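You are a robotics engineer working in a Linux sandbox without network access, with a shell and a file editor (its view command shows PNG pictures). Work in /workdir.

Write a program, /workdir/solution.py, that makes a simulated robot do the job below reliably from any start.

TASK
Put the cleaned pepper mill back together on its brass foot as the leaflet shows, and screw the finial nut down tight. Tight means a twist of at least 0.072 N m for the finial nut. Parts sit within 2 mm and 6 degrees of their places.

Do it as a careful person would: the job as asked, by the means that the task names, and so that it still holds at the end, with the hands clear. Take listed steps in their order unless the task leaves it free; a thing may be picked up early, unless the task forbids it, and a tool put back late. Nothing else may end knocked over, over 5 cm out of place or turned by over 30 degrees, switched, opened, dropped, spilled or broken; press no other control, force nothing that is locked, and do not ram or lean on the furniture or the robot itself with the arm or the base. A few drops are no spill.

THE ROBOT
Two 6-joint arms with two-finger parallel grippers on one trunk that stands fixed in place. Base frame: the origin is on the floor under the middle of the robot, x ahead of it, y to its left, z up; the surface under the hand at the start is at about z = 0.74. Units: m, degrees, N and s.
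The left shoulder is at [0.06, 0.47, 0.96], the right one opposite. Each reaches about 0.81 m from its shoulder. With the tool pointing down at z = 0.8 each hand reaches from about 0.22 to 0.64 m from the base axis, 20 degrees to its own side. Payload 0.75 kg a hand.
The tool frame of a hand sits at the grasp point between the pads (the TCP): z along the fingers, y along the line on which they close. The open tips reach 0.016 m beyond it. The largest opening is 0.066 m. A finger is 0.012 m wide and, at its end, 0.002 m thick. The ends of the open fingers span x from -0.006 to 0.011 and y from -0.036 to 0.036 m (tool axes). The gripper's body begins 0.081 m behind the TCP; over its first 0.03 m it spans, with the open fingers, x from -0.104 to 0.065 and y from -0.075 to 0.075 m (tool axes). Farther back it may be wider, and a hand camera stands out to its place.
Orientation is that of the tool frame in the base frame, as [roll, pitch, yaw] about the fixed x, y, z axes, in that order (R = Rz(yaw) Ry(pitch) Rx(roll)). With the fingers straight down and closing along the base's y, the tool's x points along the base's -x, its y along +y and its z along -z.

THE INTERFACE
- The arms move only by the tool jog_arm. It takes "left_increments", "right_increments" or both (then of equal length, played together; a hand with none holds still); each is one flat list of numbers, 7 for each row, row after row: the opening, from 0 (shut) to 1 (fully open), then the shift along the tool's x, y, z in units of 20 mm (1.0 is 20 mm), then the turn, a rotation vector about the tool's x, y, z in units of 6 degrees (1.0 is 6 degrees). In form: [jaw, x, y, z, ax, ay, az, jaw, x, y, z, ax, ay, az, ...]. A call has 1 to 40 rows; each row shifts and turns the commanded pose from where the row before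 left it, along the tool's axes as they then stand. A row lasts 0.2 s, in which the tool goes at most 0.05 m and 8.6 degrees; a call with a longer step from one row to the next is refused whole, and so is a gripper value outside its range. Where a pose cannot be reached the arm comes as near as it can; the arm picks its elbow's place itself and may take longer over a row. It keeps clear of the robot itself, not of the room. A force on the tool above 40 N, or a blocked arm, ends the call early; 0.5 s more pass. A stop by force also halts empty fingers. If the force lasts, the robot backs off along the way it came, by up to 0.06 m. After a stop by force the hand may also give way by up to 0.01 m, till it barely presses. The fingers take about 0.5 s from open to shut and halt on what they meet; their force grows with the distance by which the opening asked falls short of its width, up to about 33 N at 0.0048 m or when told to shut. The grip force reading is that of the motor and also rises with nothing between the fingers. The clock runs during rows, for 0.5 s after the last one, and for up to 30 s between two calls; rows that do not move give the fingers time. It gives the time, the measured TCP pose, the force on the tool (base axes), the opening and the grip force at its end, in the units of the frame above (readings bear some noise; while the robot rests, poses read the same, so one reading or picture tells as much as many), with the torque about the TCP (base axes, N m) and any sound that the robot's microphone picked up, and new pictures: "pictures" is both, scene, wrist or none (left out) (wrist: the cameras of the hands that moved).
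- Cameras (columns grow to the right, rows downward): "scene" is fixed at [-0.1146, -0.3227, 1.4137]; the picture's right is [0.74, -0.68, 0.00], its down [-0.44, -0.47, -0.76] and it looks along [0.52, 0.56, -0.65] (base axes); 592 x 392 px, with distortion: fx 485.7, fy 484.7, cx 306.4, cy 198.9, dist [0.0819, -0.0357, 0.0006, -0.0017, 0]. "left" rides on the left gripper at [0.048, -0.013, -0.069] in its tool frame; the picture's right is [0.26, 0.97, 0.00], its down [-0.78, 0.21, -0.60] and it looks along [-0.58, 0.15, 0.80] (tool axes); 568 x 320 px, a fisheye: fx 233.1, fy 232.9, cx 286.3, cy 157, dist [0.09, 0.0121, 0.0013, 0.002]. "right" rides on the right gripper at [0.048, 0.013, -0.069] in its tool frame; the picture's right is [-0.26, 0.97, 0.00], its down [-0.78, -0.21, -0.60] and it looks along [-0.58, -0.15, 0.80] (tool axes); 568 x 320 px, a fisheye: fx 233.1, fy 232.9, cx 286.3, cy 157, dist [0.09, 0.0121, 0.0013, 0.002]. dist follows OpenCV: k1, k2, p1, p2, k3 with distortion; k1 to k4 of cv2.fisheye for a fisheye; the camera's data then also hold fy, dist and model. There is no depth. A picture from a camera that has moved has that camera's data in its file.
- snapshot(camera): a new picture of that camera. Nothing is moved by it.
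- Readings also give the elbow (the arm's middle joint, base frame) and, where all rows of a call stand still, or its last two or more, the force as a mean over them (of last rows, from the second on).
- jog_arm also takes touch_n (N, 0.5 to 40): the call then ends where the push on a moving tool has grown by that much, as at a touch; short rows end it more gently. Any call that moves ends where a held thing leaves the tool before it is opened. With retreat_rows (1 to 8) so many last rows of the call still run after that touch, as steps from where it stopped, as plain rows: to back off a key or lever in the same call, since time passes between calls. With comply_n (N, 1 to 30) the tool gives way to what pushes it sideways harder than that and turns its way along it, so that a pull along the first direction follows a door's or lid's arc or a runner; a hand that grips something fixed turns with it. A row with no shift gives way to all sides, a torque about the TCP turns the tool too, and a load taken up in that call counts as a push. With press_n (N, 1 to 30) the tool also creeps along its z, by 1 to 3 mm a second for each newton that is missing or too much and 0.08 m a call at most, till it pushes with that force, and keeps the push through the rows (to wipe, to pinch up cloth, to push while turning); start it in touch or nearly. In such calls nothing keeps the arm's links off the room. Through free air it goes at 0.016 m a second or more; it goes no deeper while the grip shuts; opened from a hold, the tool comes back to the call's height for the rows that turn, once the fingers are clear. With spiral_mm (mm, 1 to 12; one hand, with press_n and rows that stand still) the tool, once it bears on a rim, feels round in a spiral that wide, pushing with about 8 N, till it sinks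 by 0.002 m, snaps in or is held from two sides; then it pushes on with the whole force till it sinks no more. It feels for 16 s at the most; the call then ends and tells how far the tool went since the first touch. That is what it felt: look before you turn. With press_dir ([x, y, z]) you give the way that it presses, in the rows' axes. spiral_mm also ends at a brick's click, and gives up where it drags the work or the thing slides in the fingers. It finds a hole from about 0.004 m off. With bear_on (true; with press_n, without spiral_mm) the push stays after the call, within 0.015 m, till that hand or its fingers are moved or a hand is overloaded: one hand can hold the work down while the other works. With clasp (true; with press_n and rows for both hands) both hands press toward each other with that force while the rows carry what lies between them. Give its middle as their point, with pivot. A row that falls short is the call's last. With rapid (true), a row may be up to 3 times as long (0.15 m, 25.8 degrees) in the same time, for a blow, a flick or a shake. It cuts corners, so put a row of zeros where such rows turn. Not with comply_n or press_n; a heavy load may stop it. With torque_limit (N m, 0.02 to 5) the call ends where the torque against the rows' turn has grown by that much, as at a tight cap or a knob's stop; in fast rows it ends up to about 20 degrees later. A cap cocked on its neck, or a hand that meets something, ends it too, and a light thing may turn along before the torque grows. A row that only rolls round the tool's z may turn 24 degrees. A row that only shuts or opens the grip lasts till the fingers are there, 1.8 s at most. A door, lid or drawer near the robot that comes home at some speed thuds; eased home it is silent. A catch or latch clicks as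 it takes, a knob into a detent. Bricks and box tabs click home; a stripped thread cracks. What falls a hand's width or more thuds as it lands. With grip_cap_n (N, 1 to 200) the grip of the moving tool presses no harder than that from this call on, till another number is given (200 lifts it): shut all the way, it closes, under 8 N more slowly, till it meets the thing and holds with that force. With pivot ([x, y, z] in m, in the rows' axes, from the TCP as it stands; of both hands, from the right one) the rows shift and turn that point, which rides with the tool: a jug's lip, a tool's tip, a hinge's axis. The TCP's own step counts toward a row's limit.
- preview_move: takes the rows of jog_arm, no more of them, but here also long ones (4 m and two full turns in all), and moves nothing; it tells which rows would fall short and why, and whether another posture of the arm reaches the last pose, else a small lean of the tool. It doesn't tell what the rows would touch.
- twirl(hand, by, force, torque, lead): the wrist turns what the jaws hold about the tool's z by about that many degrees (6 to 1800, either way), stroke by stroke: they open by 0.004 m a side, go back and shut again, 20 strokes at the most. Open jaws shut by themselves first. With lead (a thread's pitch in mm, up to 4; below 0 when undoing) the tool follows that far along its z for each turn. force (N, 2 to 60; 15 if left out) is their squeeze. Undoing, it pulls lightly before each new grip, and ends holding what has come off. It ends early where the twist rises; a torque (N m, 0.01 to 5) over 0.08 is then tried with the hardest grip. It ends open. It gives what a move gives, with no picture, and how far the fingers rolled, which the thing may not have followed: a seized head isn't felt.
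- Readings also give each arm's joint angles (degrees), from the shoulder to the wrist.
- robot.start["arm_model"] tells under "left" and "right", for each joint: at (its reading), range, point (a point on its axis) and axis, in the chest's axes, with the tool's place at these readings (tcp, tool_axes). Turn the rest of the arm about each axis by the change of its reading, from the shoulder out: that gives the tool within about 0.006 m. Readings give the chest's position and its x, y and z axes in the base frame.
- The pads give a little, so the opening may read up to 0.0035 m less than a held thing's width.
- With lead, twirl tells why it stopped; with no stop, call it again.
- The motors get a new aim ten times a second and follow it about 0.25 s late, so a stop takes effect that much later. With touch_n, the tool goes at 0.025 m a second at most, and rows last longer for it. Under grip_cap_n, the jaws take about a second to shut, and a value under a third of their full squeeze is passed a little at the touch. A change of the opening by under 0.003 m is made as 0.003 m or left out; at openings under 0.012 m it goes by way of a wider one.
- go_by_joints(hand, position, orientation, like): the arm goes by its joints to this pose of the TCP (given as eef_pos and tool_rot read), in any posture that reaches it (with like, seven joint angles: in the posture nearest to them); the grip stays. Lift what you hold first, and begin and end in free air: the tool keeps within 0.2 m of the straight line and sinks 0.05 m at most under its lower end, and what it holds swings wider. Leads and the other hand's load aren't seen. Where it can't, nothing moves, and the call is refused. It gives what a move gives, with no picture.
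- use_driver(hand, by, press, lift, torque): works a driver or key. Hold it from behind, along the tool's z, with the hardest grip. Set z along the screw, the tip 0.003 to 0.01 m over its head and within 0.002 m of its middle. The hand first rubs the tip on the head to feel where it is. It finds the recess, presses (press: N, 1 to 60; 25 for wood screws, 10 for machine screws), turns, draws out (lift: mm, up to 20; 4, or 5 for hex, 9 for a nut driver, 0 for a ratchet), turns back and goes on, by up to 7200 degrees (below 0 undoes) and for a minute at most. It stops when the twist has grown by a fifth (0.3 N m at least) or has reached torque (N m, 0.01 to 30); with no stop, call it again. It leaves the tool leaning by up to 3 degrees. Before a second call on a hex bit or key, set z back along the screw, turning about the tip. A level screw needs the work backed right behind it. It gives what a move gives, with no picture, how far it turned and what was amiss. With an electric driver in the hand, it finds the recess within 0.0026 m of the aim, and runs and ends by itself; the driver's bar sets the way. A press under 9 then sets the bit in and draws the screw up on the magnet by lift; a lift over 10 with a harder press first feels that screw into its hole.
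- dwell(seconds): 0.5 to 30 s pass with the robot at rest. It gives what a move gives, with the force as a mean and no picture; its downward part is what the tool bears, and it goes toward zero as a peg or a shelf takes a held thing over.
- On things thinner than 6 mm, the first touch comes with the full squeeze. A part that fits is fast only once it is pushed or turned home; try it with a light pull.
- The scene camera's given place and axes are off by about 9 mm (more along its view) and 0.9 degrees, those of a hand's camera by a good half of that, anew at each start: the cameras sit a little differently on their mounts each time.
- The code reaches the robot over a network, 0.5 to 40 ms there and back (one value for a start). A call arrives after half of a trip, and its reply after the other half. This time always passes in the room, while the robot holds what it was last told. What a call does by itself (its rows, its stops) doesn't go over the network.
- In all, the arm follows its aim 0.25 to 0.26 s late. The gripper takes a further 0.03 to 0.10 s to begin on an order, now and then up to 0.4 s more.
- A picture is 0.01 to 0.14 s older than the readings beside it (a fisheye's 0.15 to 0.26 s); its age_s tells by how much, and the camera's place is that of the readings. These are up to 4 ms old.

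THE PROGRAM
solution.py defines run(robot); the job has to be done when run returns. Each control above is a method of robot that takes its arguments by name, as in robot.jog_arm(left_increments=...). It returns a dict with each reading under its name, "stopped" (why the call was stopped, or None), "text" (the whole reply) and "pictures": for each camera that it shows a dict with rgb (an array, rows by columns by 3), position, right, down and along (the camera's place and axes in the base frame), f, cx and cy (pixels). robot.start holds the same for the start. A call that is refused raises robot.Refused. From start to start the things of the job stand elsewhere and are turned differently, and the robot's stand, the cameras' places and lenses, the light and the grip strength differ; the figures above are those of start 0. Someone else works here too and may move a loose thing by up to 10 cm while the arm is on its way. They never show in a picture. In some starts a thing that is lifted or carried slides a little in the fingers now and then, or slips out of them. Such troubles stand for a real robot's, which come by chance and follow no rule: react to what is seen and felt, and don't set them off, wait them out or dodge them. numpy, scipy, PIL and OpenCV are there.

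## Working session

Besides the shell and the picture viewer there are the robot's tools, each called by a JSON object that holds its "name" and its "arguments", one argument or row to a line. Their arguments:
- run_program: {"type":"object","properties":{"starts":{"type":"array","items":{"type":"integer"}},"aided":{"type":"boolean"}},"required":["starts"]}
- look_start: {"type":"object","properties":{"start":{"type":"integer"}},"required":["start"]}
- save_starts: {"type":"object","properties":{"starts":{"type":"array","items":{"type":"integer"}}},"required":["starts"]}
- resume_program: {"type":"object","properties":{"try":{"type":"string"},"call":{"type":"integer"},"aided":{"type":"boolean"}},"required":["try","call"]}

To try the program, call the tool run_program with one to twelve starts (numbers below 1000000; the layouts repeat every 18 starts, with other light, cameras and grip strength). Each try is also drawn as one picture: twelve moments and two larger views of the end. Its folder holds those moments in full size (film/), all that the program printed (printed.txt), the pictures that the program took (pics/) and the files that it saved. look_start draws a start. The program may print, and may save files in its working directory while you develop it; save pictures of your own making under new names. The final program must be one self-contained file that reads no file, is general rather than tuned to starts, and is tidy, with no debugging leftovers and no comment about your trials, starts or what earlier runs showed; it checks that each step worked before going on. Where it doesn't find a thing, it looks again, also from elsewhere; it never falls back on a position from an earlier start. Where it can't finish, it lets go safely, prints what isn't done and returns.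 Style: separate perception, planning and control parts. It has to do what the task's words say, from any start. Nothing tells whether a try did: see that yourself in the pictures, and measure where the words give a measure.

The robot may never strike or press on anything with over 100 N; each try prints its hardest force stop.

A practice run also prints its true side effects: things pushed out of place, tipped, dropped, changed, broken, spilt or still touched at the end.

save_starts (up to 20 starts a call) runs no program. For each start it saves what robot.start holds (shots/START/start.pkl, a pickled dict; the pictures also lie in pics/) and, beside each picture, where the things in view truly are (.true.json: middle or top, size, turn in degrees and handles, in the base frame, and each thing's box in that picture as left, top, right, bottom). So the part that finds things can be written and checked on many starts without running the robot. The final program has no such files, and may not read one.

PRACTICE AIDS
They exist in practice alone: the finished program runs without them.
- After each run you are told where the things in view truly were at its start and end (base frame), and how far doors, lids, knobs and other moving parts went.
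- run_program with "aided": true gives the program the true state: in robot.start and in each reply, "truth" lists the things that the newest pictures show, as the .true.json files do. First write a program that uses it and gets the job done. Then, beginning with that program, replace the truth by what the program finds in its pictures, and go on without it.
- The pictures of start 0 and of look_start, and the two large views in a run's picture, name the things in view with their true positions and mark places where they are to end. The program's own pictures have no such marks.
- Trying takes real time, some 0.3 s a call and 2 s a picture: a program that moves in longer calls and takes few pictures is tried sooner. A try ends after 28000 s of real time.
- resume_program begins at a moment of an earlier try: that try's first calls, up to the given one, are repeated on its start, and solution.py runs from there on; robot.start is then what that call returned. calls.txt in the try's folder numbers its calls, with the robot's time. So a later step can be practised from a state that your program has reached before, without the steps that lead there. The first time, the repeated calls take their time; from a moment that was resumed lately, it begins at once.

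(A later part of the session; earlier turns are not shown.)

```bash
cd /workdir; cat src/a_geometry.py src/b_parts.py src/c_pictures.py
```

```text
import contextlib
import copy
import functools
import itertools
import math
from dataclasses import dataclass, replace

import cv2
import numpy as np
from scipy.spatial.distance import cdist
from scipy.spatial.transform import Rotation

# =====================================================================
# Geometry and kinematics (metres and radians unless a name says otherwise)
# =====================================================================

MM = 1e-3
DEG = math.pi / 180
UP = np.array([0.0, 0.0, 1.0])
DOWN = np.diag([-1.0, 1.0, -1.0])   # tool axes with the fingers straight down
TABLE = 0.74
HANDS = ("left", "right")

SHOULDER = {"left": np.array([0.06, 0.47, 0.96]), "right": np.array([0.06, -0.47, 0.96])}
UPPER_ARM = np.array([0.0596, 0.0, 0.3])
FOREARM = 0.3
WRIST_TO_TCP = 0.1998
JOINT_LOW = np.array([-175, -104, 2, -175, -105, -175]) * DEG
JOINT_HIGH = np.array([175, 70, 178, 175, 126, 175]) * DEG


def rot_x(a):
    c, s = math.cos(a), math.sin(a)
    return np.array([[1, 0, 0], [0, c, -s], [0, s, c]])


def rot_y(a):
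    c, s = math.cos(a), math.sin(a)
    return np.array([[c, 0, s], [0, 1, 0], [-s, 0, c]])


def rot_z(a):
    c, s = math.cos(a), math.sin(a)
    return np.array([[c, -s, 0], [s, c, 0], [0, 0, 1]])


def rotation(vector):
    return cv2.Rodrigues(np.asarray(vector, float))[0]


def rotation_vector(matrix):
    return Rotation.from_matrix(matrix).as_rotvec()


def wrap(angle, period=2 * math.pi):
    return (angle + period / 2) % period - period / 2


def norm(vector):
    return float(np.linalg.norm(vector))


def at_height(point, z):
    return np.array([point[0], point[1], z])


def tool_axes(yaw, tilt=0.0):
    """Fingers down and closing level, the camera's side turned away from `yaw`, the fingers swung toward it by `tilt`."""
    return rot_z(yaw) @ rot_y(-tilt) @ DOWN


def yaw_and_tilt(axes):
    yaw = math.atan2(-axes[0, 1], axes[1, 1])
    return yaw, math.atan2(axes[0, 2] * math.cos(yaw) + axes[1, 2] * math.sin(yaw), -axes[2, 2])


class Trouble(Exception):
    """A step did not go as planned."""


def forward(hand, q):
    """Tool pose of the nominal arm at joint angles q."""
    waist = rot_z(-q[0])
    forearm = waist @ rot_y(q[1] + q[2])
    axes = forearm @ rot_z(-q[3]) @ rot_y(q[4]) @ rot_z(-q[5])
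    elbow = SHOULDER[hand] + waist @ rot_y(q[1]) @ UPPER_ARM
    return elbow + FOREARM * forearm[:, 2] + WRIST_TO_TCP * axes[:, 2], axes


def inverse(hand, point, axes):
    """Joint angles of the nominal arm (elbow up, wrist bent down); None beyond its reach."""
    w = point - WRIST_TO_TCP * axes[:, 2] - SHOULDER[hand]
    upper, reach = norm(UPPER_ARM), norm(w)
    cosine = (reach ** 2 - upper ** 2 - FOREARM ** 2) / (2 * upper * FOREARM)
    if abs(cosine) >= 1:
        return None
    bend, crank = math.acos(cosine), math.atan2(UPPER_ARM[0], UPPER_ARM[2])
    lead = math.atan2(FOREARM * math.sin(bend), upper + FOREARM * cosine)
    q0, q1, q2 = -math.atan2(w[1], w[0]), math.atan2(math.hypot(w[0], w[1]), w[2]) - lead - crank, bend + crank
    m = (rot_z(-q0) @ rot_y(q1 + q2)).T @ axes
    return np.array([q0, q1, q2, -math.atan2(m[1, 2], m[0, 2]), math.acos(np.clip(m[2, 2], -1, 1)),
                     -math.atan2(m[2, 1], -m[2, 0])])


class ArmModel:
    """An arm's kinematics with the errors that calibration has found in it."""

    FINGERTIPS = np.array([0.005, 0.0, 0.012])
    # How large the errors may be: joint readings, place and lean of the base, turn and place of the camera.
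    SPREAD = np.repeat([2.5 * DEG, 8 * MM, 0.5 * DEG, 0.3 * DEG, 0.4 * MM], [6, 3, 2, 3, 3])

    def __init__(self, hand, mount_at, mount_axes):
        self.hand, self.mount_at, self.mount_axes = hand, mount_at, mount_axes      # the camera's, in tool axes
        self.set_errors(np.zeros(len(self.SPREAD)))

    def set_errors(self, errors):
        self.errors = errors
        self.offsets, self.shift, self.lean = errors[:6], errors[6:9], rotation([*errors[9:11], 0])
        turn = rotation(errors[11:14])
        self.camera_at = self.FINGERTIPS + turn @ (self.mount_at - self.FINGERTIPS) + errors[14:]
        self.camera_axes = turn @ self.mount_axes

    def tool(self, q):
        point, axes = forward(self.hand, q + self.offsets)
        base = SHOULDER[self.hand]
        return base + self.shift + self.lean @ (point - base), self.lean @ axes

    def forearm(self, q):
        """Points along the forearm."""
        point, axes = self.tool(q)
        direction = (rot_z(-q[0]) @ rot_y(q[1] + q[2]))[:, 2]
        return point - WRIST_TO_TCP * axes[:, 2] - np.outer(np.linspace(0, FOREARM, 11), direction)

    def camera(self, q):
        point, axes = self.tool(q)
        return point + axes @ self.camera_at, axes @ self.camera_axes

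    def joints(self, point, axes, margin=1 * DEG):
        """Joint readings that put the tool at a pose; None if it is out of reach."""
        base = SHOULDER[self.hand]
        q = inverse(self.hand, base + self.lean.T @ (point - base - self.shift), self.lean.T @ axes)
        if q is None:
            return None
        q = q - self.offsets
        inside = (q > JOINT_LOW + margin).all() and (q < JOINT_HIGH - margin).all()
        return q if inside and q[2] > 16 * DEG + 3 * margin and q[4] > 11 * DEG + 3 * margin else None

    def polar(self, point):
        """Bearing and distance of a point from the shoulder, seen from above."""
        x, y, _ = point - SHOULDER[self.hand]
        return math.atan2(y, x), math.hypot(x, y)

    def from_polar(self, bearing, distance, z):
        return at_height(SHOULDER[self.hand][:2] + distance * np.array([math.cos(bearing), math.sin(bearing)]), z)
from a_geometry import *
# =====================================================================
# The parts of the mill
# =====================================================================

class Shape:
    """Solids of revolution on one axis, each given by its outline (radius, height), counterclockwise.

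    screens: further solids, which only hide
    """

    CELL = 0.1 * MM

    def __init__(self, outlines, screens=(), materials=()):
        self.outlines, self.materials = outlines, materials
        self.radius, self.height = np.concatenate([*outlines, *screens]).max(0)
        self.slimmest = self.radius         # half its least width from above
        solid = np.zeros((int(self.height / self.CELL) + 8, int(self.radius / self.CELL) + 8), np.uint8)
        for outline in [*outlines, *screens]:
            cv2.fillPoly(solid, [np.round(outline / self.CELL).astype(np.int32)], 1)
        self.solid = cv2.erode(solid, np.ones((7, 7), np.uint8)) > 0

    def hides(self, points, eye):
        """Which points, in the shape's axes, it hides from an eye."""
        reach = min(math.hypot(self.height, 2 * self.radius), 0.12)
        sight = (eye - points) / np.linalg.norm(eye - points, axis=1, keepdims=True)
        path = points[:, None] + sight[:, None] * np.arange(0.5 * MM, reach, 1.2 * MM)[:, None]
        rows = (path[..., 2] / self.CELL).astype(int)
        columns = (np.hypot(path[..., 0], path[..., 1]) / self.CELL).astype(int)
        inside = (rows >= 0) & (rows < self.solid.shape[0]) & (columns < self.solid.shape[1])
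        return (self.solid[rows * inside, columns * inside] & inside).any(1)

    def contours(self, eye, spacing):
        """Points and directions of the rims and outlines that an eye sees."""
        away, heading = math.hypot(eye[0], eye[1]), math.atan2(eye[1], eye[0])
        points, directions = [], []
        for outline in self.outlines:
            sides = np.roll(outline, -1, 0) - outline
            normals = np.c_[sides[:, 1], -sides[:, 0]] / np.linalg.norm(sides, axis=1, keepdims=True)
            for (r, z), side, normal, before in zip(outline, sides, normals, np.roll(normals, 1, 0)):
                angles = np.linspace(0, 2 * math.pi, int(2 * math.pi * r / spacing), endpoint=False)
                faces = [n[0] * (away * np.cos(angles - heading) - r) + n[1] * (eye[2] - z) > 0 for n in (normal, before)]
                angles = angles[faces[0] | faces[1] if normal @ before < 0.6 else faces[0] ^ faces[1]]
                points.append(np.c_[r * np.cos(angles), r * np.sin(angles), np.full(len(angles), z)])
                directions.append(np.c_[-np.sin(angles), np.cos(angles), np.zeros(len(angles))])
                graze = normal[0] * r - normal[1] * (eye[2] - z)
                if normal[0] > 0 and abs(graze) < normal[0] * away:
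                    count = max(1, round(norm(side) * away / norm(eye) / spacing))
                    along = (r, z) + side * ((np.arange(count) + 0.5) / count)[:, None]
                    for angle in heading + math.acos(graze / (normal[0] * away)) * np.array([-1, 1]):
                        spread = np.array([[math.cos(angle), math.sin(angle), 0], [0, 0, 1]])
                        points.append(along @ spread)
                        directions.append(np.tile(side @ spread / norm(side), (count, 1)))
        points, directions = np.concatenate(points), np.concatenate(directions)
        seen = ~self.hides(points, eye)
        return points[seen], directions[seen]


class Part:
    """A part of the mill, standing upright. The numbers are given in mm and degrees.

    seat: height of its underside over the table in the finished mill
    grip: height of the fingers' ends over its underside when it is held
    width: the gripper's reading then
    waist: the height at which it is best gripped when it has fallen over
    tilts: at which it can lie then
    keyed: its hole is square like the shaft
    two_sided: it is the same both ways up
    """

    def __init__(self, name, material, seat, grip, width, waist, tilts, outline, keyed=False, two_sided=False):
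        self.name, self.material, self.tilts, self.keyed, self.two_sided = name, material, tilts, keyed, two_sided
        self.seat, self.grip, self.width, self.waist = seat * MM, np.array([0, 0, grip * MM]), width * MM, waist * MM
        self.outline = np.array(outline, float) * MM
        self.shape = Shape([self.outline], materials={material})
        self.radius, self.height = self.shape.radius, self.shape.height

    def lies(self):
        """All the ways in which the part may rest on the table."""
        headings = range(0, 180 if self.two_sided else 360, 15)
        return [self] + [Fallen(self, tilt * DEG, heading * DEG) for tilt in self.tilts for heading in (headings if tilt < 180 else [0])]


class Fallen:
    """A part that lies on the table, tipped by `tilt` toward `heading`; it serves as its own shape.

    Its place is the point of the table under its middle, and `grip` leads from there to its waist.
    """

    def __init__(self, part, tilt, heading):
        self.part, self.tilt, self.heading, self.shape = part, tilt, heading, self
        self.name, self.materials = part.name, part.shape.materials
        self.upright = FOOT_AND_SHAFT if part is FOOT else part.shape
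        self.axes = rot_z(heading) @ rot_y(tilt)
        radii, heights = np.concatenate(self.upright.outlines).T
        levels = heights * math.cos(tilt) + np.outer([-1, 1], radii * math.sin(tilt))
        self.base = at_height(-self.axes[:, 2] * part.height / 2, -levels.min())
        self.grip = self.base + self.axes[:, 2] * part.waist
        self.width = part.width if part is FOOT else 2 * radii[np.abs(heights - part.waist) < 8 * MM].max()
        self.height, self.radius = np.ptp(levels), math.hypot(part.radius, part.height / 2 * math.sin(tilt))
        self.inverted = tilt > 170 * DEG
        self.slimmest = part.radius if self.inverted else min(part.radius, part.height / 2)

    def contours(self, eye, spacing):
        points, directions = self.upright.contours((eye - self.base) @ self.axes, spacing)
        return self.base + points @ self.axes.T, directions @ self.axes.T


# How each material's logarithmic colour differs from the mat's (red over green, green over blue, light), and its spread.
MATERIALS = {"brass": ((0.14, 0.25, -0.25), (0.07, 0.11, 0.25)), "wood": ((0.2, 0.03, -0.8), (0.07, 0.04, 0.25)),
             "dark": ((0.025, -0.03, -0.53), (0.03, 0.03, 0.17)), "bright": ((0.085, -0.07, -0.03), (0.035, 0.03, 0.23))}

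# In the leaflet's order.
PARTS = [
    Part("mill foot", "brass", 0, 98, 6, 85, [103],
         [(0, 0), (30, 0), (31.3, 7.5), (29, 12), (19, 12), (19, 17), (16.5, 17), (16.5, 12), (0, 12)]),
    Part("cone burr", "dark", 12, 5, 21.2, 5.5, [90, 110, 180], [(3.6, 0), (11, 0), (10.4, 8), (7.5, 17), (3.6, 17)], keyed=True),
    Part("ring burr", "dark", 12, 4.5, 31.1, 6.6, [90], [(12.5, 0), (15.7, 0), (15.7, 13.4), (12.5, 13.4)], two_sided=True),
    Part("spring", "bright", 29, 5, 12.7, 7.6, [90], [(5.4, 0), (6.8, 0), (6.8, 15.3), (5.4, 15.3)], two_sided=True),
    Part("shaft guide", "bright", 45, 2.5, 36.1, 3.9, [90], [(4.6, 0), (18.5, 0), (18.5, 7.7), (4.6, 7.7)], two_sided=True),
    Part("tall barrel", "wood", 12, 35, 50.4, 18, [96, 180],
         [(19.4, 0), (27.7, 0), (28.1, 10.7), (25.9, 21.3), (24.6, 31.7), (25.3, 41.5), (23, 41.7), (23, 47.4), (19.4, 47.4)]),
    Part("brass band", "brass", 54, 3.5, 52.7, 5.6, [90],
         [(23, 0), (26.3, 0), (26.3, 11.3), (23, 11.3)], two_sided=True),
    Part("short barrel", "wood", 60.5, 13, 54, 21, [84, 180],
         [(13.7, 0), (22.6, 0), (22.6, 4.3), (25.1, 4.3), (24.9, 16), (27, 22.5), (26.9, 28.8), (13.7, 28.8)]),
    Part("drive plate", "bright", 90, 5, 16.7, 1, [180],
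         [(3.6, 0), (19.5, 0), (19.5, 2), (8.7, 2), (8.8, 11.3), (3.6, 11.3)], keyed=True),
    Part("mill head", "wood", 91, 4.5, 55.3, 11, [100, 180],
         [(4.5, 12), (10, 12), (10, 1), (21, 1), (21, 0), (26.8, 0), (28.4, 4), (27.1, 18), (22.3, 26.4), (13, 31), (4.5, 31.5)]),
    Part("finial nut", "brass", 123, 7, 21, 12, [86],
         [(0, 8), (2.6, 8), (2.6, 0), (8.6, 0), (8.6, 2.3), (6.5, 4.5), (10.7, 7.3), (10.7, 16), (4.3, 20), (0, 20)]),
]
FOOT, NUT = PARTS[0], PARTS[-1]
SHAFT_SQUARE, SHAFT_TOP = 121 * MM, 134 * MM        # heights at which the square shaft and its threaded tip end
NUT_RESTS, PITCH = 128 * MM, 0.8 * MM               # the nut's height before its thread takes, and its way per turn
TIGHT = 0.072                                       # N m
FOOT_AND_SHAFT = Shape([FOOT.outline, np.array([(0, 12), (3.5, 12), (3.5, 121), (2.5, 122), (2.5, 134), (0, 134)]) * MM])


@functools.cache
def mill_shape(count):
    """The mill with its first `count` parts in place."""
    return Shape([part.outline + [0, part.seat] for part in PARTS[:count]], materials={part.material for part in PARTS[:count]})
from b_parts import *
# =====================================================================
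# Perception: pictures and what can be measured in one
# =====================================================================

WORK_AREA = np.array([[0.17, -0.40], [0.70, 0.58]])     # where on the table things are looked for
FINGER_END = 0.016                                      # tool z of the fingers' ends

# A finger in tool axes (mm, y from its pad outward): three edges that a hand's camera sees, and its hull.
FINGER_EDGES = np.array([[(1.4, 0, 15.2), (7.2, 0, 15.2)], [(9.8, 3.2, 12.3), (13.9, 12.0, -8.2)],
                         [(-10.3, 2.7, -11.9), (-1.6, 0.2, 12.2)]]) * MM
FINGER_HULL = np.array([(-0.6, 0, 15.2), (9.1, 0, 15.2), (9.2, 2, 15.2), (15.1, 14.5, -14), (19, 23, -30), (20, 45, -45),
                        (12, 75, -60), (-30, 60, -75), (-30, 7, -62), (-18.3, 4.9, -34), (24, 7, -50)]) * MM


def grid(*spans):
    return np.stack(np.meshgrid(*spans, indexing="ij"), -1).reshape(-1, len(spans))


def circle(count):
    angles = np.linspace(0, 2 * math.pi, count, endpoint=False)
    return np.c_[np.cos(angles), np.sin(angles)]


def cylinder(place, radius, height):
    rims = [np.c_[radius * circle(int(radius / MM) + 1), np.full(int(radius / MM) + 1, z)]
            for z in np.linspace(0, height, int(height / 0.012) + 2)]
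    return np.concatenate(rims + [rims[-1] * [0.5, 0.5, 1]]) + place


def sample(image, pixels):
    """The image's values at pixels of any shape; zero outside it."""
    flat = pixels.reshape(-1, 2).astype(np.float32)
    padded = np.resize(flat, (len(flat) // 512 + 1, 512, 2))
    values = cv2.remap(image, padded, None, cv2.INTER_CUBIC)
    return values.reshape(-1, *image.shape[2:])[:len(flat)].reshape(*pixels.shape[:-1], *image.shape[2:])


def climb(score, start, steps, rounds=4):
    """The nearest peak of a score that rates many parameter vectors at once; the steps halve each round."""
    best, moves = np.array(start, float), grid(*[[0, -1, 1]] * len(start)) * steps
    for _ in range(rounds):
        for _ in range(8):
            values = score(best + moves)
            best = best + moves[values.argmax()]
            if values.argmax() == 0:
                break
        moves = moves / 2
    return best, float(values.max())


@dataclass
class Blob:
    pixel: np.ndarray
    pixels: float           # radius in the picture
    radius: float
    colour: np.ndarray      # as in MATERIALS


class Picture:
    """A picture of a hand's fisheye camera, with the readings of the arm that carries it."""

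    def __init__(self, data, model, q, gap):
        self.rgb, self.model, self.q, self.gap = data["rgb"], model, q, gap
        self.focal, self.middle = np.array([data["f"], data["fy"]]), np.array([data["cx"], data["cy"]])
        self.bend = np.r_[np.asarray(data["dist"])[::-1], 1.0]
        self.edge_maps = {}
        self.settle()

    def settle(self):
        """Take the camera's place from the arm's model as it now stands."""
        self.eye, self.axes = self.model.camera(self.q)
        self.tool = self.model.tool(self.q)

    def project(self, points):
        local = (points - self.eye) @ self.axes
        spread = np.hypot(local[..., 0], local[..., 1]) + 1e-12
        angle = np.arctan2(spread, local[..., 2])
        return local[..., :2] * (angle * np.polyval(self.bend, angle ** 2) / spread)[..., None] * self.focal + self.middle

    def rays(self, pixels):
        """Lines of sight in the camera's axes."""
        flat = (pixels - self.middle) / self.focal
        spread = np.hypot(flat[..., 0], flat[..., 1]) + 1e-12
        angles = np.linspace(0, 1.6, 800)
        angle = np.interp(spread, angles * np.polyval(self.bend, angles ** 2), angles)
        return np.concatenate([flat * (np.sin(angle) / spread)[..., None], np.cos(angle)[..., None]], -1)

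    def on_plane(self, pixels, z):
        rays = self.rays(pixels) @ self.axes.T
        return self.eye + rays * ((z - self.eye[2]) / np.minimum(rays[..., 2], -1e-3))[..., None]

    def pixel_size(self, point):
        return norm(point - self.eye) / self.focal[0]

    def from_tool(self, points):
        return self.tool[0] + points @ self.tool[1].T

    def finger(self, points, side):
        return self.from_tool((points + [0, self.gap / 2, 0]) * [1, side, 1])

    def clear(self):
        """Mask of the pixels that show neither a finger nor the lens's rim."""
        mask = np.zeros(self.rgb.shape[:2], np.uint8)
        cv2.circle(mask, tuple(int(v) for v in self.middle), int(1.2 * self.focal[0]), 1, -1)
        for side in (-1, 1):
            cv2.fillConvexPoly(mask, cv2.convexHull(self.project(self.finger(FINGER_HULL, side)).round().astype(np.int32)), 0)
        return cv2.erode(mask, np.ones((5, 5), np.uint8), borderValue=0)

    def without(self, things):
        """This picture less the pixels behind some convex things, each given by points round it."""
        rest = copy.copy(self)
        rest.clear = self.clear.copy()
        for points in things:
            if ((points - self.eye) @ self.axes[:, 2] > 0).all():
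                cv2.fillConvexPoly(rest.clear, cv2.convexHull(self.project(points).round().astype(np.int32)), 0)
        return rest

    def shows(self, points):
        columns, rows = np.moveaxis(self.project(points).round().astype(int), -1, 0)
        return self.clear[rows.clip(0, self.clear.shape[0] - 1), columns.clip(0, self.clear.shape[1] - 1)] > 0

    def edge_map(self, blur):
        """The colour gradient's outer product (xx, xy, yy) at each pixel."""
        if blur not in self.edge_maps:
            smooth = cv2.GaussianBlur(self.rgb.astype(np.float32), (0, 0), blur)
            dx, dy = (cv2.Scharr(smooth, -1, *order, scale=1 / 32) for order in ((1, 0), (0, 1)))
            self.edge_maps[blur] = np.dstack([(dx * dx).mean(2), (dx * dy).mean(2), (dy * dy).mean(2)])
        return self.edge_maps[blur]

    def normals(self, points, directions):
        along = self.project(points + directions * 1e-4) - self.project(points)
        return along[..., ::-1] * [1, -1] / (np.linalg.norm(along, axis=-1, keepdims=True) + 1e-12)

    def edge_strength(self, points, normals, blur=0.6):
        """How plainly an edge with the given normal shows at each point: about 0 for none, 1 for a clear one."""
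        xx, xy, yy = np.moveaxis(sample(self.edge_map(blur), self.project(points)), -1, 0)
        across = xx * normals[:, 0] ** 2 + 2 * xy * normals[:, 0] * normals[:, 1] + yy * normals[:, 1] ** 2
        across = np.sqrt(np.maximum(2 * across - xx - yy, 0))
        return np.log1p(across / 6) / 1.5

    def tones(self):
        return np.log(cv2.GaussianBlur(self.rgb.astype(np.float32), (0, 0), 1.0) + 10)

    def redness(self):
        return self.tones[..., 0] - self.tones[..., 1]

    def table(self):
        """For each pixel, the point of the table at which it looks."""
        rows, columns = self.rgb.shape[:2]
        return self.on_plane(grid(range(rows), range(columns))[:, ::-1], TABLE).reshape(rows, columns, 3)

    def mat(self):
        """Mask of the bare mat: wide, even areas that are green or, in glare, fade from green to white."""
        near = ((self.table[..., :2] > WORK_AREA[0] - 0.05) & (self.table[..., :2] < WORK_AREA[1] + 0.05)).all(2)
        near &= self.clear > 0
        over_red, over_blue, light = -self.redness, self.tones @ [0, 1, -1], self.tones[..., 1]
        green = near & (over_red + over_blue > 0.13) & (over_red > -0.03) & (over_blue > 0.03) & (light > 4)
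        if green.sum() < 500:
            return green
        green = near & (over_red > np.median(over_red[green]) - 0.08) & (over_blue > 0.03) & (light > 4)
        slope = np.sqrt(self.edge_map(1.2)[..., 0] + self.edge_map(1.2)[..., 2])
        even = (slope < 1.5 + 2.5 * np.median(slope[green])) & (green | near & (light > 5.45) & (over_red > -0.02))
        count, labels = cv2.connectedComponents(even.astype(np.uint8), connectivity=4)
        areas = np.linalg.norm(self.table - self.eye, axis=2) ** 2 / self.focal[0] ** 2
        total, greens = (np.bincount(labels[mask], areas[mask], count) for mask in (even, even & green))
        return ((total > 0.05 ** 2) & (greens > 0.15 * total))[labels] & even

    def blobs(self):
        """The patches that stand out from the bare mat."""
        inside = ((self.table[..., :2] > WORK_AREA[0]) & (self.table[..., :2] < WORK_AREA[1])).all(2)
        depth = cv2.distanceTransform((~self.mat & (self.clear > 0)).astype(np.uint8), cv2.DIST_L2, 5)
        depth = cv2.GaussianBlur(depth, (0, 0), 1.0)
        peaks = np.argwhere(inside & (depth > 3) & (depth >= cv2.dilate(depth, np.ones((7, 7)))))
        disc = grid(*[np.linspace(-1, 1, 17)] * 2)
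        found = []
        for row, column in sorted(peaks, key=lambda peak: -depth[tuple(peak)]):
            pixel, radius = np.array([column, row], float), depth[row, column]
            ring = pixel + (1.35 * radius + 5) * circle(32)
            on_mat = sample(self.mat.astype(np.float32), ring) > 0.5
            if on_mat.mean() > 0.35 and all(norm(pixel - blob.pixel) > blob.pixels for blob in found):
                red, green, blue = (sample(self.tones, pixel + radius * disc[np.hypot(*disc.T) <= 1]).mean(0)
                                    - np.median(sample(self.tones, ring[on_mat]), axis=0))
                size = radius * self.pixel_size(self.on_plane(pixel, TABLE + 0.01))
                found.append(Blob(pixel, radius, size, np.array([red - green, green - blue, green])))
        return found
```

```bash
cd /workdir; cat src/d_measure.py src/e_calibration.py src/f_scene.py
```

```text
from c_pictures import *
# =====================================================================
# Perception: finding and measuring parts
# =====================================================================

@dataclass
class Fit:
    """How well a shape at a place explains a picture."""

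    shape: object
    place: np.ndarray       # middle of the shape's underside
    strength: float         # mean strength of its edges
    length: float           # of the edges in view, in pixels
    share: float            # of the edges that are in view
    height: float           # mean height of the edges that were seen, over `place`

    @property
    def good(self):
        return self.strength > 0.55 and self.share > 0.7

    @property
    def absent(self):
        return self.strength < 0.3 and self.share > 0.7


class Outline:
    """The contours of a shape near a place, to be laid over a picture."""

    def __init__(self, picture, shape, place):
        self.picture, self.pixel = picture, picture.pixel_size(place + UP * shape.height / 2)
        self.spacing = max(1.5 * self.pixel, shape.radius / 10)
        points, directions = shape.contours(picture.eye - place, self.spacing)
        pixels, shown = picture.project(points + place), picture.shows(points + place)
        hull = cv2.convexHull(pixels.astype(np.float32))
        normals = picture.normals(points[shown] + place, directions[shown])
        self.points, self.share = points[shown] + place, shown.mean()
        self.outward = normals * np.sign(((pixels[shown] - pixels.mean(0)) * normals).sum(1))[:, None]
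        self.outermost = np.array([cv2.pointPolygonTest(hull, tuple(pixel), True) < 0.8 for pixel in pixels[shown]], bool)

    def edges(self, shifts, blur=0.6, every=1):
        return self.picture.edge_strength(self.points[::every] + shifts[:, None], self.outward[::every], blur)

    def rate(self, shifts, rough=False, by_colour=False):
        """How well the contours fit at each shift; by_colour: it also counts that all parts are redder than the mat."""
        every = 1 + rough * (len(self.points) // 70)
        rating = self.edges(shifts, 1.0 if rough else 0.6, every).mean(1)
        if by_colour and self.outermost.any():
            pixels = self.picture.project(self.points[self.outermost][::every] + shifts[:, None])
            inside, outside = (sample(self.picture.redness, pixels + step * self.outward[self.outermost][::every]) for step in (-1.5, 1.5))
            rating = rating + 0.3 * np.clip((inside - outside) / 0.08, -1, 1).mean(1)
        return rating


def best_shift(outlines, reach, axes=np.eye(2, 3), by_colour=False):
    """The one shift along the given axes at which some outlines fit best, and their mean rating there."""
    def rate(shifts, rough=False):
        return np.mean([outline.rate(shifts @ axes, rough, by_colour) for outline in outlines], axis=0)

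    pixel = outlines[0].pixel
    shifts = grid(*[np.linspace(-reach, reach, 2 * math.ceil(reach / pixel / 1.5) + 1)] * len(axes))
    shift, rating = climb(rate, shifts[rate(shifts, rough=True).argmax()], 0.7 * pixel)
    return shift @ axes, rating


def locate(picture, shape, guess, reach, axes=np.eye(2, 3)):
    """Fit a shape to a picture, shifting it from a guess along the given axes."""
    outline = Outline(picture, shape, guess)
    if len(outline.points) < 12:
        return Fit(shape, guess, 0.0, 0.0, 0.0, 0.0)
    shift, strength = best_shift([outline], reach, axes, by_colour=isinstance(shape, Fallen))
    height = np.average(outline.points[:, 2] - guess[2], weights=outline.edges(shift[None])[0] + 1e-6)
    share = outline.share * picture.shows(outline.points + shift).mean()
    return Fit(shape, guess + shift, strength, len(outline.points) * outline.spacing / outline.pixel, share, height)


def relocate(picture, shape, guess):
    """Like locate, for a thing that should be near the guess but may have been shifted by about its radius."""
    near, far = (locate(picture, shape, guess, reach) for reach in (6 * MM, 8 * MM + 0.8 * shape.radius))
    return far if far.good and far.strength > 1.15 * near.strength else near


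def locate_held(picture, shape, guess):
    """Like locate, for a thing between the fingers, which may have slid down in them."""
    slid = locate(picture, shape, guess, 5 * MM, picture.tool[1].T)
    return slid if (guess - slid.place)[2] > 1.8 * MM else locate(picture, shape, guess, 3 * MM)


def locate_on_shaft(picture, place, part):
    """Fit a part along the shaft of the mill, on which the parts before it sit; the fit's place is that of its underside."""
    *below, outline = mill_shape(PARTS.index(part) + 1).outlines
    place, shape = locate(picture, Shape(below, [outline]), place, 4 * MM).place, Shape([outline], below)
    fits = [locate(picture, shape, place + UP * lift, 4 * MM, UP[None])
            for lift in np.arange(0, SHAFT_TOP + 4 * MM - part.seat, 6 * MM)]
    best = max(fits, key=lambda fit: fit.strength * (1.15 if fit is fits[0] else 1))
    return replace(best, place=best.place + UP * part.seat)


def identify(picture, blobs, shapes):
    """Match blobs to pairs of a part and a shape by colour, size and edges; gives (score, part, fit), each part and place once."""
    matches = []
    for blob, (part, shape) in itertools.product(blobs, shapes):
        oddness = min(norm((blob.colour - colour) / spread) ** 2 for colour, spread in map(MATERIALS.get, shape.materials))
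        oddness += (math.log(blob.radius / np.clip(blob.radius, shape.slimmest + 3 * MM, shape.radius + 3 * MM)) / 0.25) ** 2
        guess = at_height(picture.on_plane(blob.pixel, TABLE + shape.height / 2), TABLE)
        if oddness < 20 and picture.pixel_size(guess) < 1.8 * MM:
            fit = locate(picture, shape, guess, 4 * MM + max(shape.radius, shape.height - shape.radius) / 4)
            if fit.good:
                matches.append(((fit.strength - 0.45) * 10 * (fit.length / 100) ** 0.3 - 0.2 * oddness, part, fit))
    chosen = []
    for score, part, fit in sorted(matches, key=lambda match: -match[0]):
        if score > 0 and all(part is not p and norm(fit.place - f.place) > part.radius + p.radius - 5 * MM for _, p, f in chosen):
            chosen.append((score, part, fit))
    return chosen


def find_lie(pictures, part, guess):
    """How a part lies near a guess, as several pictures show it: gives a rating, the part or a Fallen, and its place."""
    def rate(body, guess, reach):
        outlines = [outline for outline in (Outline(picture, body.shape, guess) for picture in pictures) if outline.share > 0.3]
        shift, rating = best_shift(outlines, reach, by_colour=True) if outlines else (0, 0)
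        return rating + 0.1 * (body is not part and not body.inverted), body, guess + shift

    best = max((rate(body, guess, 6 * MM + part.radius / 3) for body in part.lies()), key=lambda lie: lie[0])
    _, body, place = best
    if body is part or body.inverted:
        return best
    turned = [Fallen(part, body.tilt, body.heading + turn * DEG) for turn in range(-9, 10, 3)]
    return max((rate(body, place, 2 * MM) for body in turned), key=lambda lie: lie[0])


def find_mount(pictures):
    """Shift a hand's camera in its model till the fingers lie where these pictures show them."""
    along = np.concatenate([np.linspace(a, b, count) for (a, b), count in zip(FINGER_EDGES, (6, 10, 12))])
    directions = np.repeat(np.diff(FINGER_EDGES, axis=1)[:, 0], (6, 10, 12), axis=0)
    edges = []
    for picture in pictures:
        for side in (-1, 1):
            points = picture.finger(along, side)
            outward = -side * picture.normals(points, picture.finger(along + directions, side) - points)
            edges.append((picture, points, outward))

    def contrast(shifts):
        total = 0
        for picture, points, outward in edges:
            green = picture.tones @ np.float32([-1, 2.2, -1])
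            pixels = picture.project(points - (shifts @ picture.tool[1].T)[:, None])
            total = total + np.clip(sample(green, pixels - 2 * outward) - sample(green, pixels + 2 * outward), -0.3, 0.4).mean(1)
        return total

    def sharpness(shifts):
        return sum(picture.edge_strength(points - (shifts @ picture.tool[1].T)[:, None], outward).mean(1)
                   for picture, points, outward in edges) / len(edges)

    shifts = grid(np.arange(-12, 13, 1.2), np.arange(-12, 13, 1.2), np.arange(-16, 17, 2.5)) * MM
    shift, _ = climb(contrast, shifts[contrast(shifts).argmax()], np.array([0.6, 0.6, 1.2]) * MM, 2)
    return climb(sharpness, shift, np.array([0.3, 0.3, 0.5]) * MM)
from d_measure import *
# =====================================================================
# Perception: calibration of the arms from what they see
# =====================================================================

@dataclass(eq=False)
class Mark:
    """A place where a thing stands or stood."""

    place: np.ndarray


@dataclass
class Sighting:
    hand: str
    q: np.ndarray
    ray: np.ndarray         # toward a point of the thing's axis, in the camera's axes
    height: float           # of that point
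    mark: Mark
    error: float            # angle


class Calibration:
    """Bundle adjustment: the arms' errors and the marks' places that best explain all sightings."""

    def __init__(self, models):
        self.models, self.sightings = models, []

    def add(self, picture, fit, mark):
        point = fit.place + UP * fit.height
        ray = (point - picture.eye) @ picture.axes
        error = (0.25 + 1.5 / math.sqrt(fit.length) + (1 - fit.share)) / picture.focal[0]
        self.sightings.append(Sighting(picture.model.hand, picture.q, ray / norm(ray), point[2], mark, error))

    def solve(self, rounds=3, tolerance=1.5):
        """Sightings that are off by much more than `tolerance` times their error count for little."""
        marks = list(dict.fromkeys(s.mark for s in self.sightings))
        spread = ArmModel.SPREAD
        for _ in range(rounds):
            size = 2 * len(spread) + 2 * len(marks)
            prior = np.r_[np.tile(spread, 2), np.full(2 * len(marks), 0.1)] ** -2
            normal = np.diag(prior)
            gradient = prior * np.r_[self.models["left"].errors, self.models["right"].errors, np.zeros(2 * len(marks))]
            for index, hand in enumerate(HANDS):
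                sightings = [s for s in self.sightings if s.hand == hand]
                if not sightings:
                    continue
                misses, by_errors, by_place = self.linearise(self.models[hand], sightings)
                slopes = np.zeros((len(sightings), 3, size))
                slopes[..., index * len(spread):(index + 1) * len(spread)] = by_errors
                for slope, sighting, block in zip(slopes, sightings, by_place):
                    first = 2 * len(spread) + 2 * marks.index(sighting.mark)
                    slope[:, first:first + 2] = block
                weighted = (slopes / (1 + (misses ** 2).sum(1) / tolerance ** 2)[:, None, None]).reshape(-1, size)
                normal += weighted.T @ slopes.reshape(-1, size)
                gradient += weighted.T @ misses.ravel()
            step = -np.linalg.solve(normal, gradient)
            for hand, change in zip(HANDS, step[:2 * len(spread)].reshape(2, -1)):
                self.models[hand].set_errors(self.models[hand].errors + change)
            for mark, change in zip(marks, step[2 * len(spread):].reshape(-1, 2)):
                mark.place = mark.place + [*change, 0]

    @staticmethod
    def linearise(model, sightings):
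        """Misses in units of each sighting's error, and their slopes by the arm's errors and by the mark's place."""
        postures, posture_of = np.unique([s.q for s in sightings], axis=0, return_inverse=True)
        points = np.array([at_height(s.mark.place, s.height) for s in sightings])
        rays, errors = np.array([s.ray for s in sightings]), np.array([[s.error] for s in sightings])
        known = model.errors

        def misses(change=0.0, shift=0.0):
            model.set_errors(known + change)
            eyes, axes = (np.array(values)[posture_of.ravel()] for values in zip(*map(model.camera, postures)))
            local = np.einsum("ni,nij->nj", points + shift - eyes, axes)
            return (local / np.linalg.norm(local, axis=1, keepdims=True) - rays) / errors

        by_errors = np.stack([misses(change=1e-6 * unit) for unit in np.eye(len(known))], -1)
        by_place = np.stack([misses(shift=1e-6 * unit) for unit in np.eye(2, 3)], -1)
        present = misses()
        return present, (by_errors - present[..., None]) / 1e-6, (by_place - present[..., None]) / 1e-6
from e_calibration import *
# =====================================================================
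# Perception: the scene
# =====================================================================

class Scene:
    """What is known of the table: the mat, the leaflet, the loose parts and the mill as far as it is built."""

    CELL = 5 * MM
    LEAFLET_WIDTH, LEAFLET_HEIGHT, LEAFLET_LEAN = 0.42, 0.265, 0.4

    def __init__(self, models):
        self.calibration = Calibration(models)
        self.marks = {}             # of the parts that stand on the mat; the foot's is the mill's
        self.built = 1              # how many parts sit in their places
        self.held = None
        self.fallen = {}            # how the parts lie that aren't upright
        self.unsure = set()         # parts that may have fallen and haven't been looked at closely since

    def body(self, part):
        return self.fallen.get(part, part)

    def shape(self, part):
        return mill_shape(self.built) if self.body(part) is FOOT else self.body(part).shape

    def shapes(self, part):
        """The shapes in which a part may turn up."""
        return [body.shape for body in part.lies()] if part in self.unsure else [self.shape(part)]

    def place(self, part):
        return self.marks[part].place

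    def stands(self, part):
        """Whether a part is known to be upright."""
        return part not in self.unsure and part not in self.fallen

    def solids(self, part, place, margin=0.0, built=None):
        """Points round the convex pieces of a part at a place; the foot bears the mill, which may be thought further built."""
        body = self.body(part)
        if body is not FOOT:
            return [cylinder(place, body.radius + margin, body.height + margin)]
        pieces = [(4 * MM, SHAFT_TOP)] + [(piece.radius, piece.seat + piece.height) for piece in PARTS[:built or self.built]]
        return [cylinder(place, radius + margin, height + margin) for radius, height in pieces]

    @property
    def loose(self):
        return [part for part in [FOOT] + PARTS[self.built:] if part is not self.held]

    def first_sight(self, pictures):
        """Name the parts and calibrate the arms from pictures of the whole table."""
        shapes = [(part, part.shape) for part in PARTS]
        finds = [(picture, *match) for picture in pictures for match in identify(picture, picture.blobs(), shapes)]
        while finds:
            groups = [[other for other in finds if other[2] is part and norm(other[3].place - fit.place) < 0.04]
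                      for _, _, part, fit in finds]
            group = max(groups, key=lambda group: sum(find[1] for find in group))
            part, mark = group[0][2], Mark(np.median([find[3].place for find in group], axis=0))
            self.marks[part] = mark
            for picture, _, _, fit in group:
                self.calibration.add(picture, fit, mark)
            finds = [find for find in finds if find[2] is not part and norm(find[3].place - mark.place) > part.radius]
        for tolerance in (12, 4, 2):
            self.calibration.solve(3, tolerance)
        for reach in (6 * MM, 3 * MM):
            self.calibration.sightings.clear()
            for picture in pictures:
                picture.settle()
                self.measure(picture, reach)
            self.calibration.solve()
        self.map_table(pictures)

    def measure(self, picture, reach):
        """Fit the parts that should be in a picture; the good fits serve the calibration."""
        fits = {part: locate(picture, self.shape(part), mark.place, reach) for part, mark in self.marks.items()
                if picture.pixel_size(mark.place) < 2 * MM}
        for part, fit in fits.items():
            self.learn(picture, part, fit)
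        return fits

    def learn(self, picture, part, fit):
        if fit.good and self.stands(part):
            self.calibration.add(picture, fit, self.marks[part])

    def observe(self, picture):
        """Take in a picture: refine the calibration and follow parts that have been moved or were missing."""
        fits = self.measure(picture, 4 * MM)
        standing = {part: mark.place for part, mark in self.marks.items() if not (part in fits and fits[part].absent)}
        seen = {part: fit.place for part, fit in fits.items() if fit.good and part not in self.unsure}
        rest = picture.without(solid for part, place in (standing | seen).items() if part not in self.unsure
                               for solid in self.solids(part, place, 1.5 * MM if part in seen else 4 * MM, self.built + 1))
        shapes = [(part, shape) for part in self.loose if part not in seen for shape in self.shapes(part)]
        for score, part, fit in identify(rest, rest.blobs(), shapes):
            doubtful = part in standing and (part not in self.unsure or norm(fit.place - standing[part]) > 0.04)
            if fit.share > 0.8 and self.margin(fit.place) > 6 * MM and score > (4 if doubtful else 0.5):
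                self.renew(part, fit.place, fit.shape)
                self.learn(picture, part, fit)
        self.calibration.solve(1)
        picture.settle()

    def verify(self, picture, part):
        """Fit a part that should be close by, and follow it if it has been shifted."""
        fit = relocate(picture, self.shape(part), self.place(part))
        if fit.absent:
            del self.marks[part]
        elif fit.good and norm(fit.place - self.place(part)) > 4 * MM:
            self.renew(part, fit.place, fit.shape)
            self.learn(picture, part, fit)
        return fit

    def judge(self, pictures, part):
        """Settle how a part lies from pictures of it."""
        for picture in pictures:
            picture.settle()
        rating, body, place = find_lie(pictures, part, self.place(part))
        if rating < 0.5:
            self.lose(part)
            raise Trouble("the %s is not where it seemed to be" % part.name)
        self.renew(part, place, body)
        self.unsure.discard(part)

    def renew(self, part, place=None, shape=None):
        """A part has been touched or moved, so older sightings no longer tell where it is."""
        self.marks[part] = Mark(at_height(self.place(part) if place is None else place, TABLE))
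        self.fallen.pop(part, None)
        if isinstance(shape, Fallen):
            self.fallen[part] = shape

    def lose(self, part):
        """A part is nowhere that is known, and may lie any way."""
        self.marks.pop(part, None)
        self.fallen.pop(part, None)
        self.doubt(part)

    def doubt(self, part):
        if part is not FOOT or self.built == 1 and self.held in (None, FOOT):
            self.unsure.add(part)

    def map_table(self, pictures):
        """Find the mat's extent and the leaflet, which hides an oblong of it."""
        self.xs, self.ys = (np.arange(low - 0.05, high + 0.05, self.CELL) for low, high in WORK_AREA.T)
        cells = grid(self.xs, self.ys, [TABLE])
        views, hits = np.zeros((2, len(cells)))
        for picture in pictures:
            picture.settle()
            shown = picture.shows(cells)
            views, hits = views + shown, hits + shown * sample(picture.mat.astype(np.float32), picture.project(cells))
        mat = (hits > 0.2 * views + 0.3).reshape(len(self.xs), -1).astype(np.float32)
        half = round(self.LEAFLET_WIDTH / 2 / self.CELL)
        pattern = np.ones((21, 2 * half + 11), np.float32)
        pattern[10:, 5:-5] = -1
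        row, column = np.unravel_index(cv2.filter2D(mat - 0.4, -1, pattern).argmax(), mat.shape)
        self.leaflet = np.array([self.xs[row], self.ys[column]])        # middle of its front edge
        whole = cv2.morphologyEx(mat.astype(np.uint8), cv2.MORPH_CLOSE, np.ones((19, 19), np.uint8), borderValue=0)
        self.margins = cv2.distanceTransform(whole, cv2.DIST_L2, 5) * self.CELL

    def margin(self, point):
        """How far a point lies inside the mat."""
        return self.margins[np.abs(self.xs - point[0]).argmin(), np.abs(self.ys - point[1]).argmin()]
```

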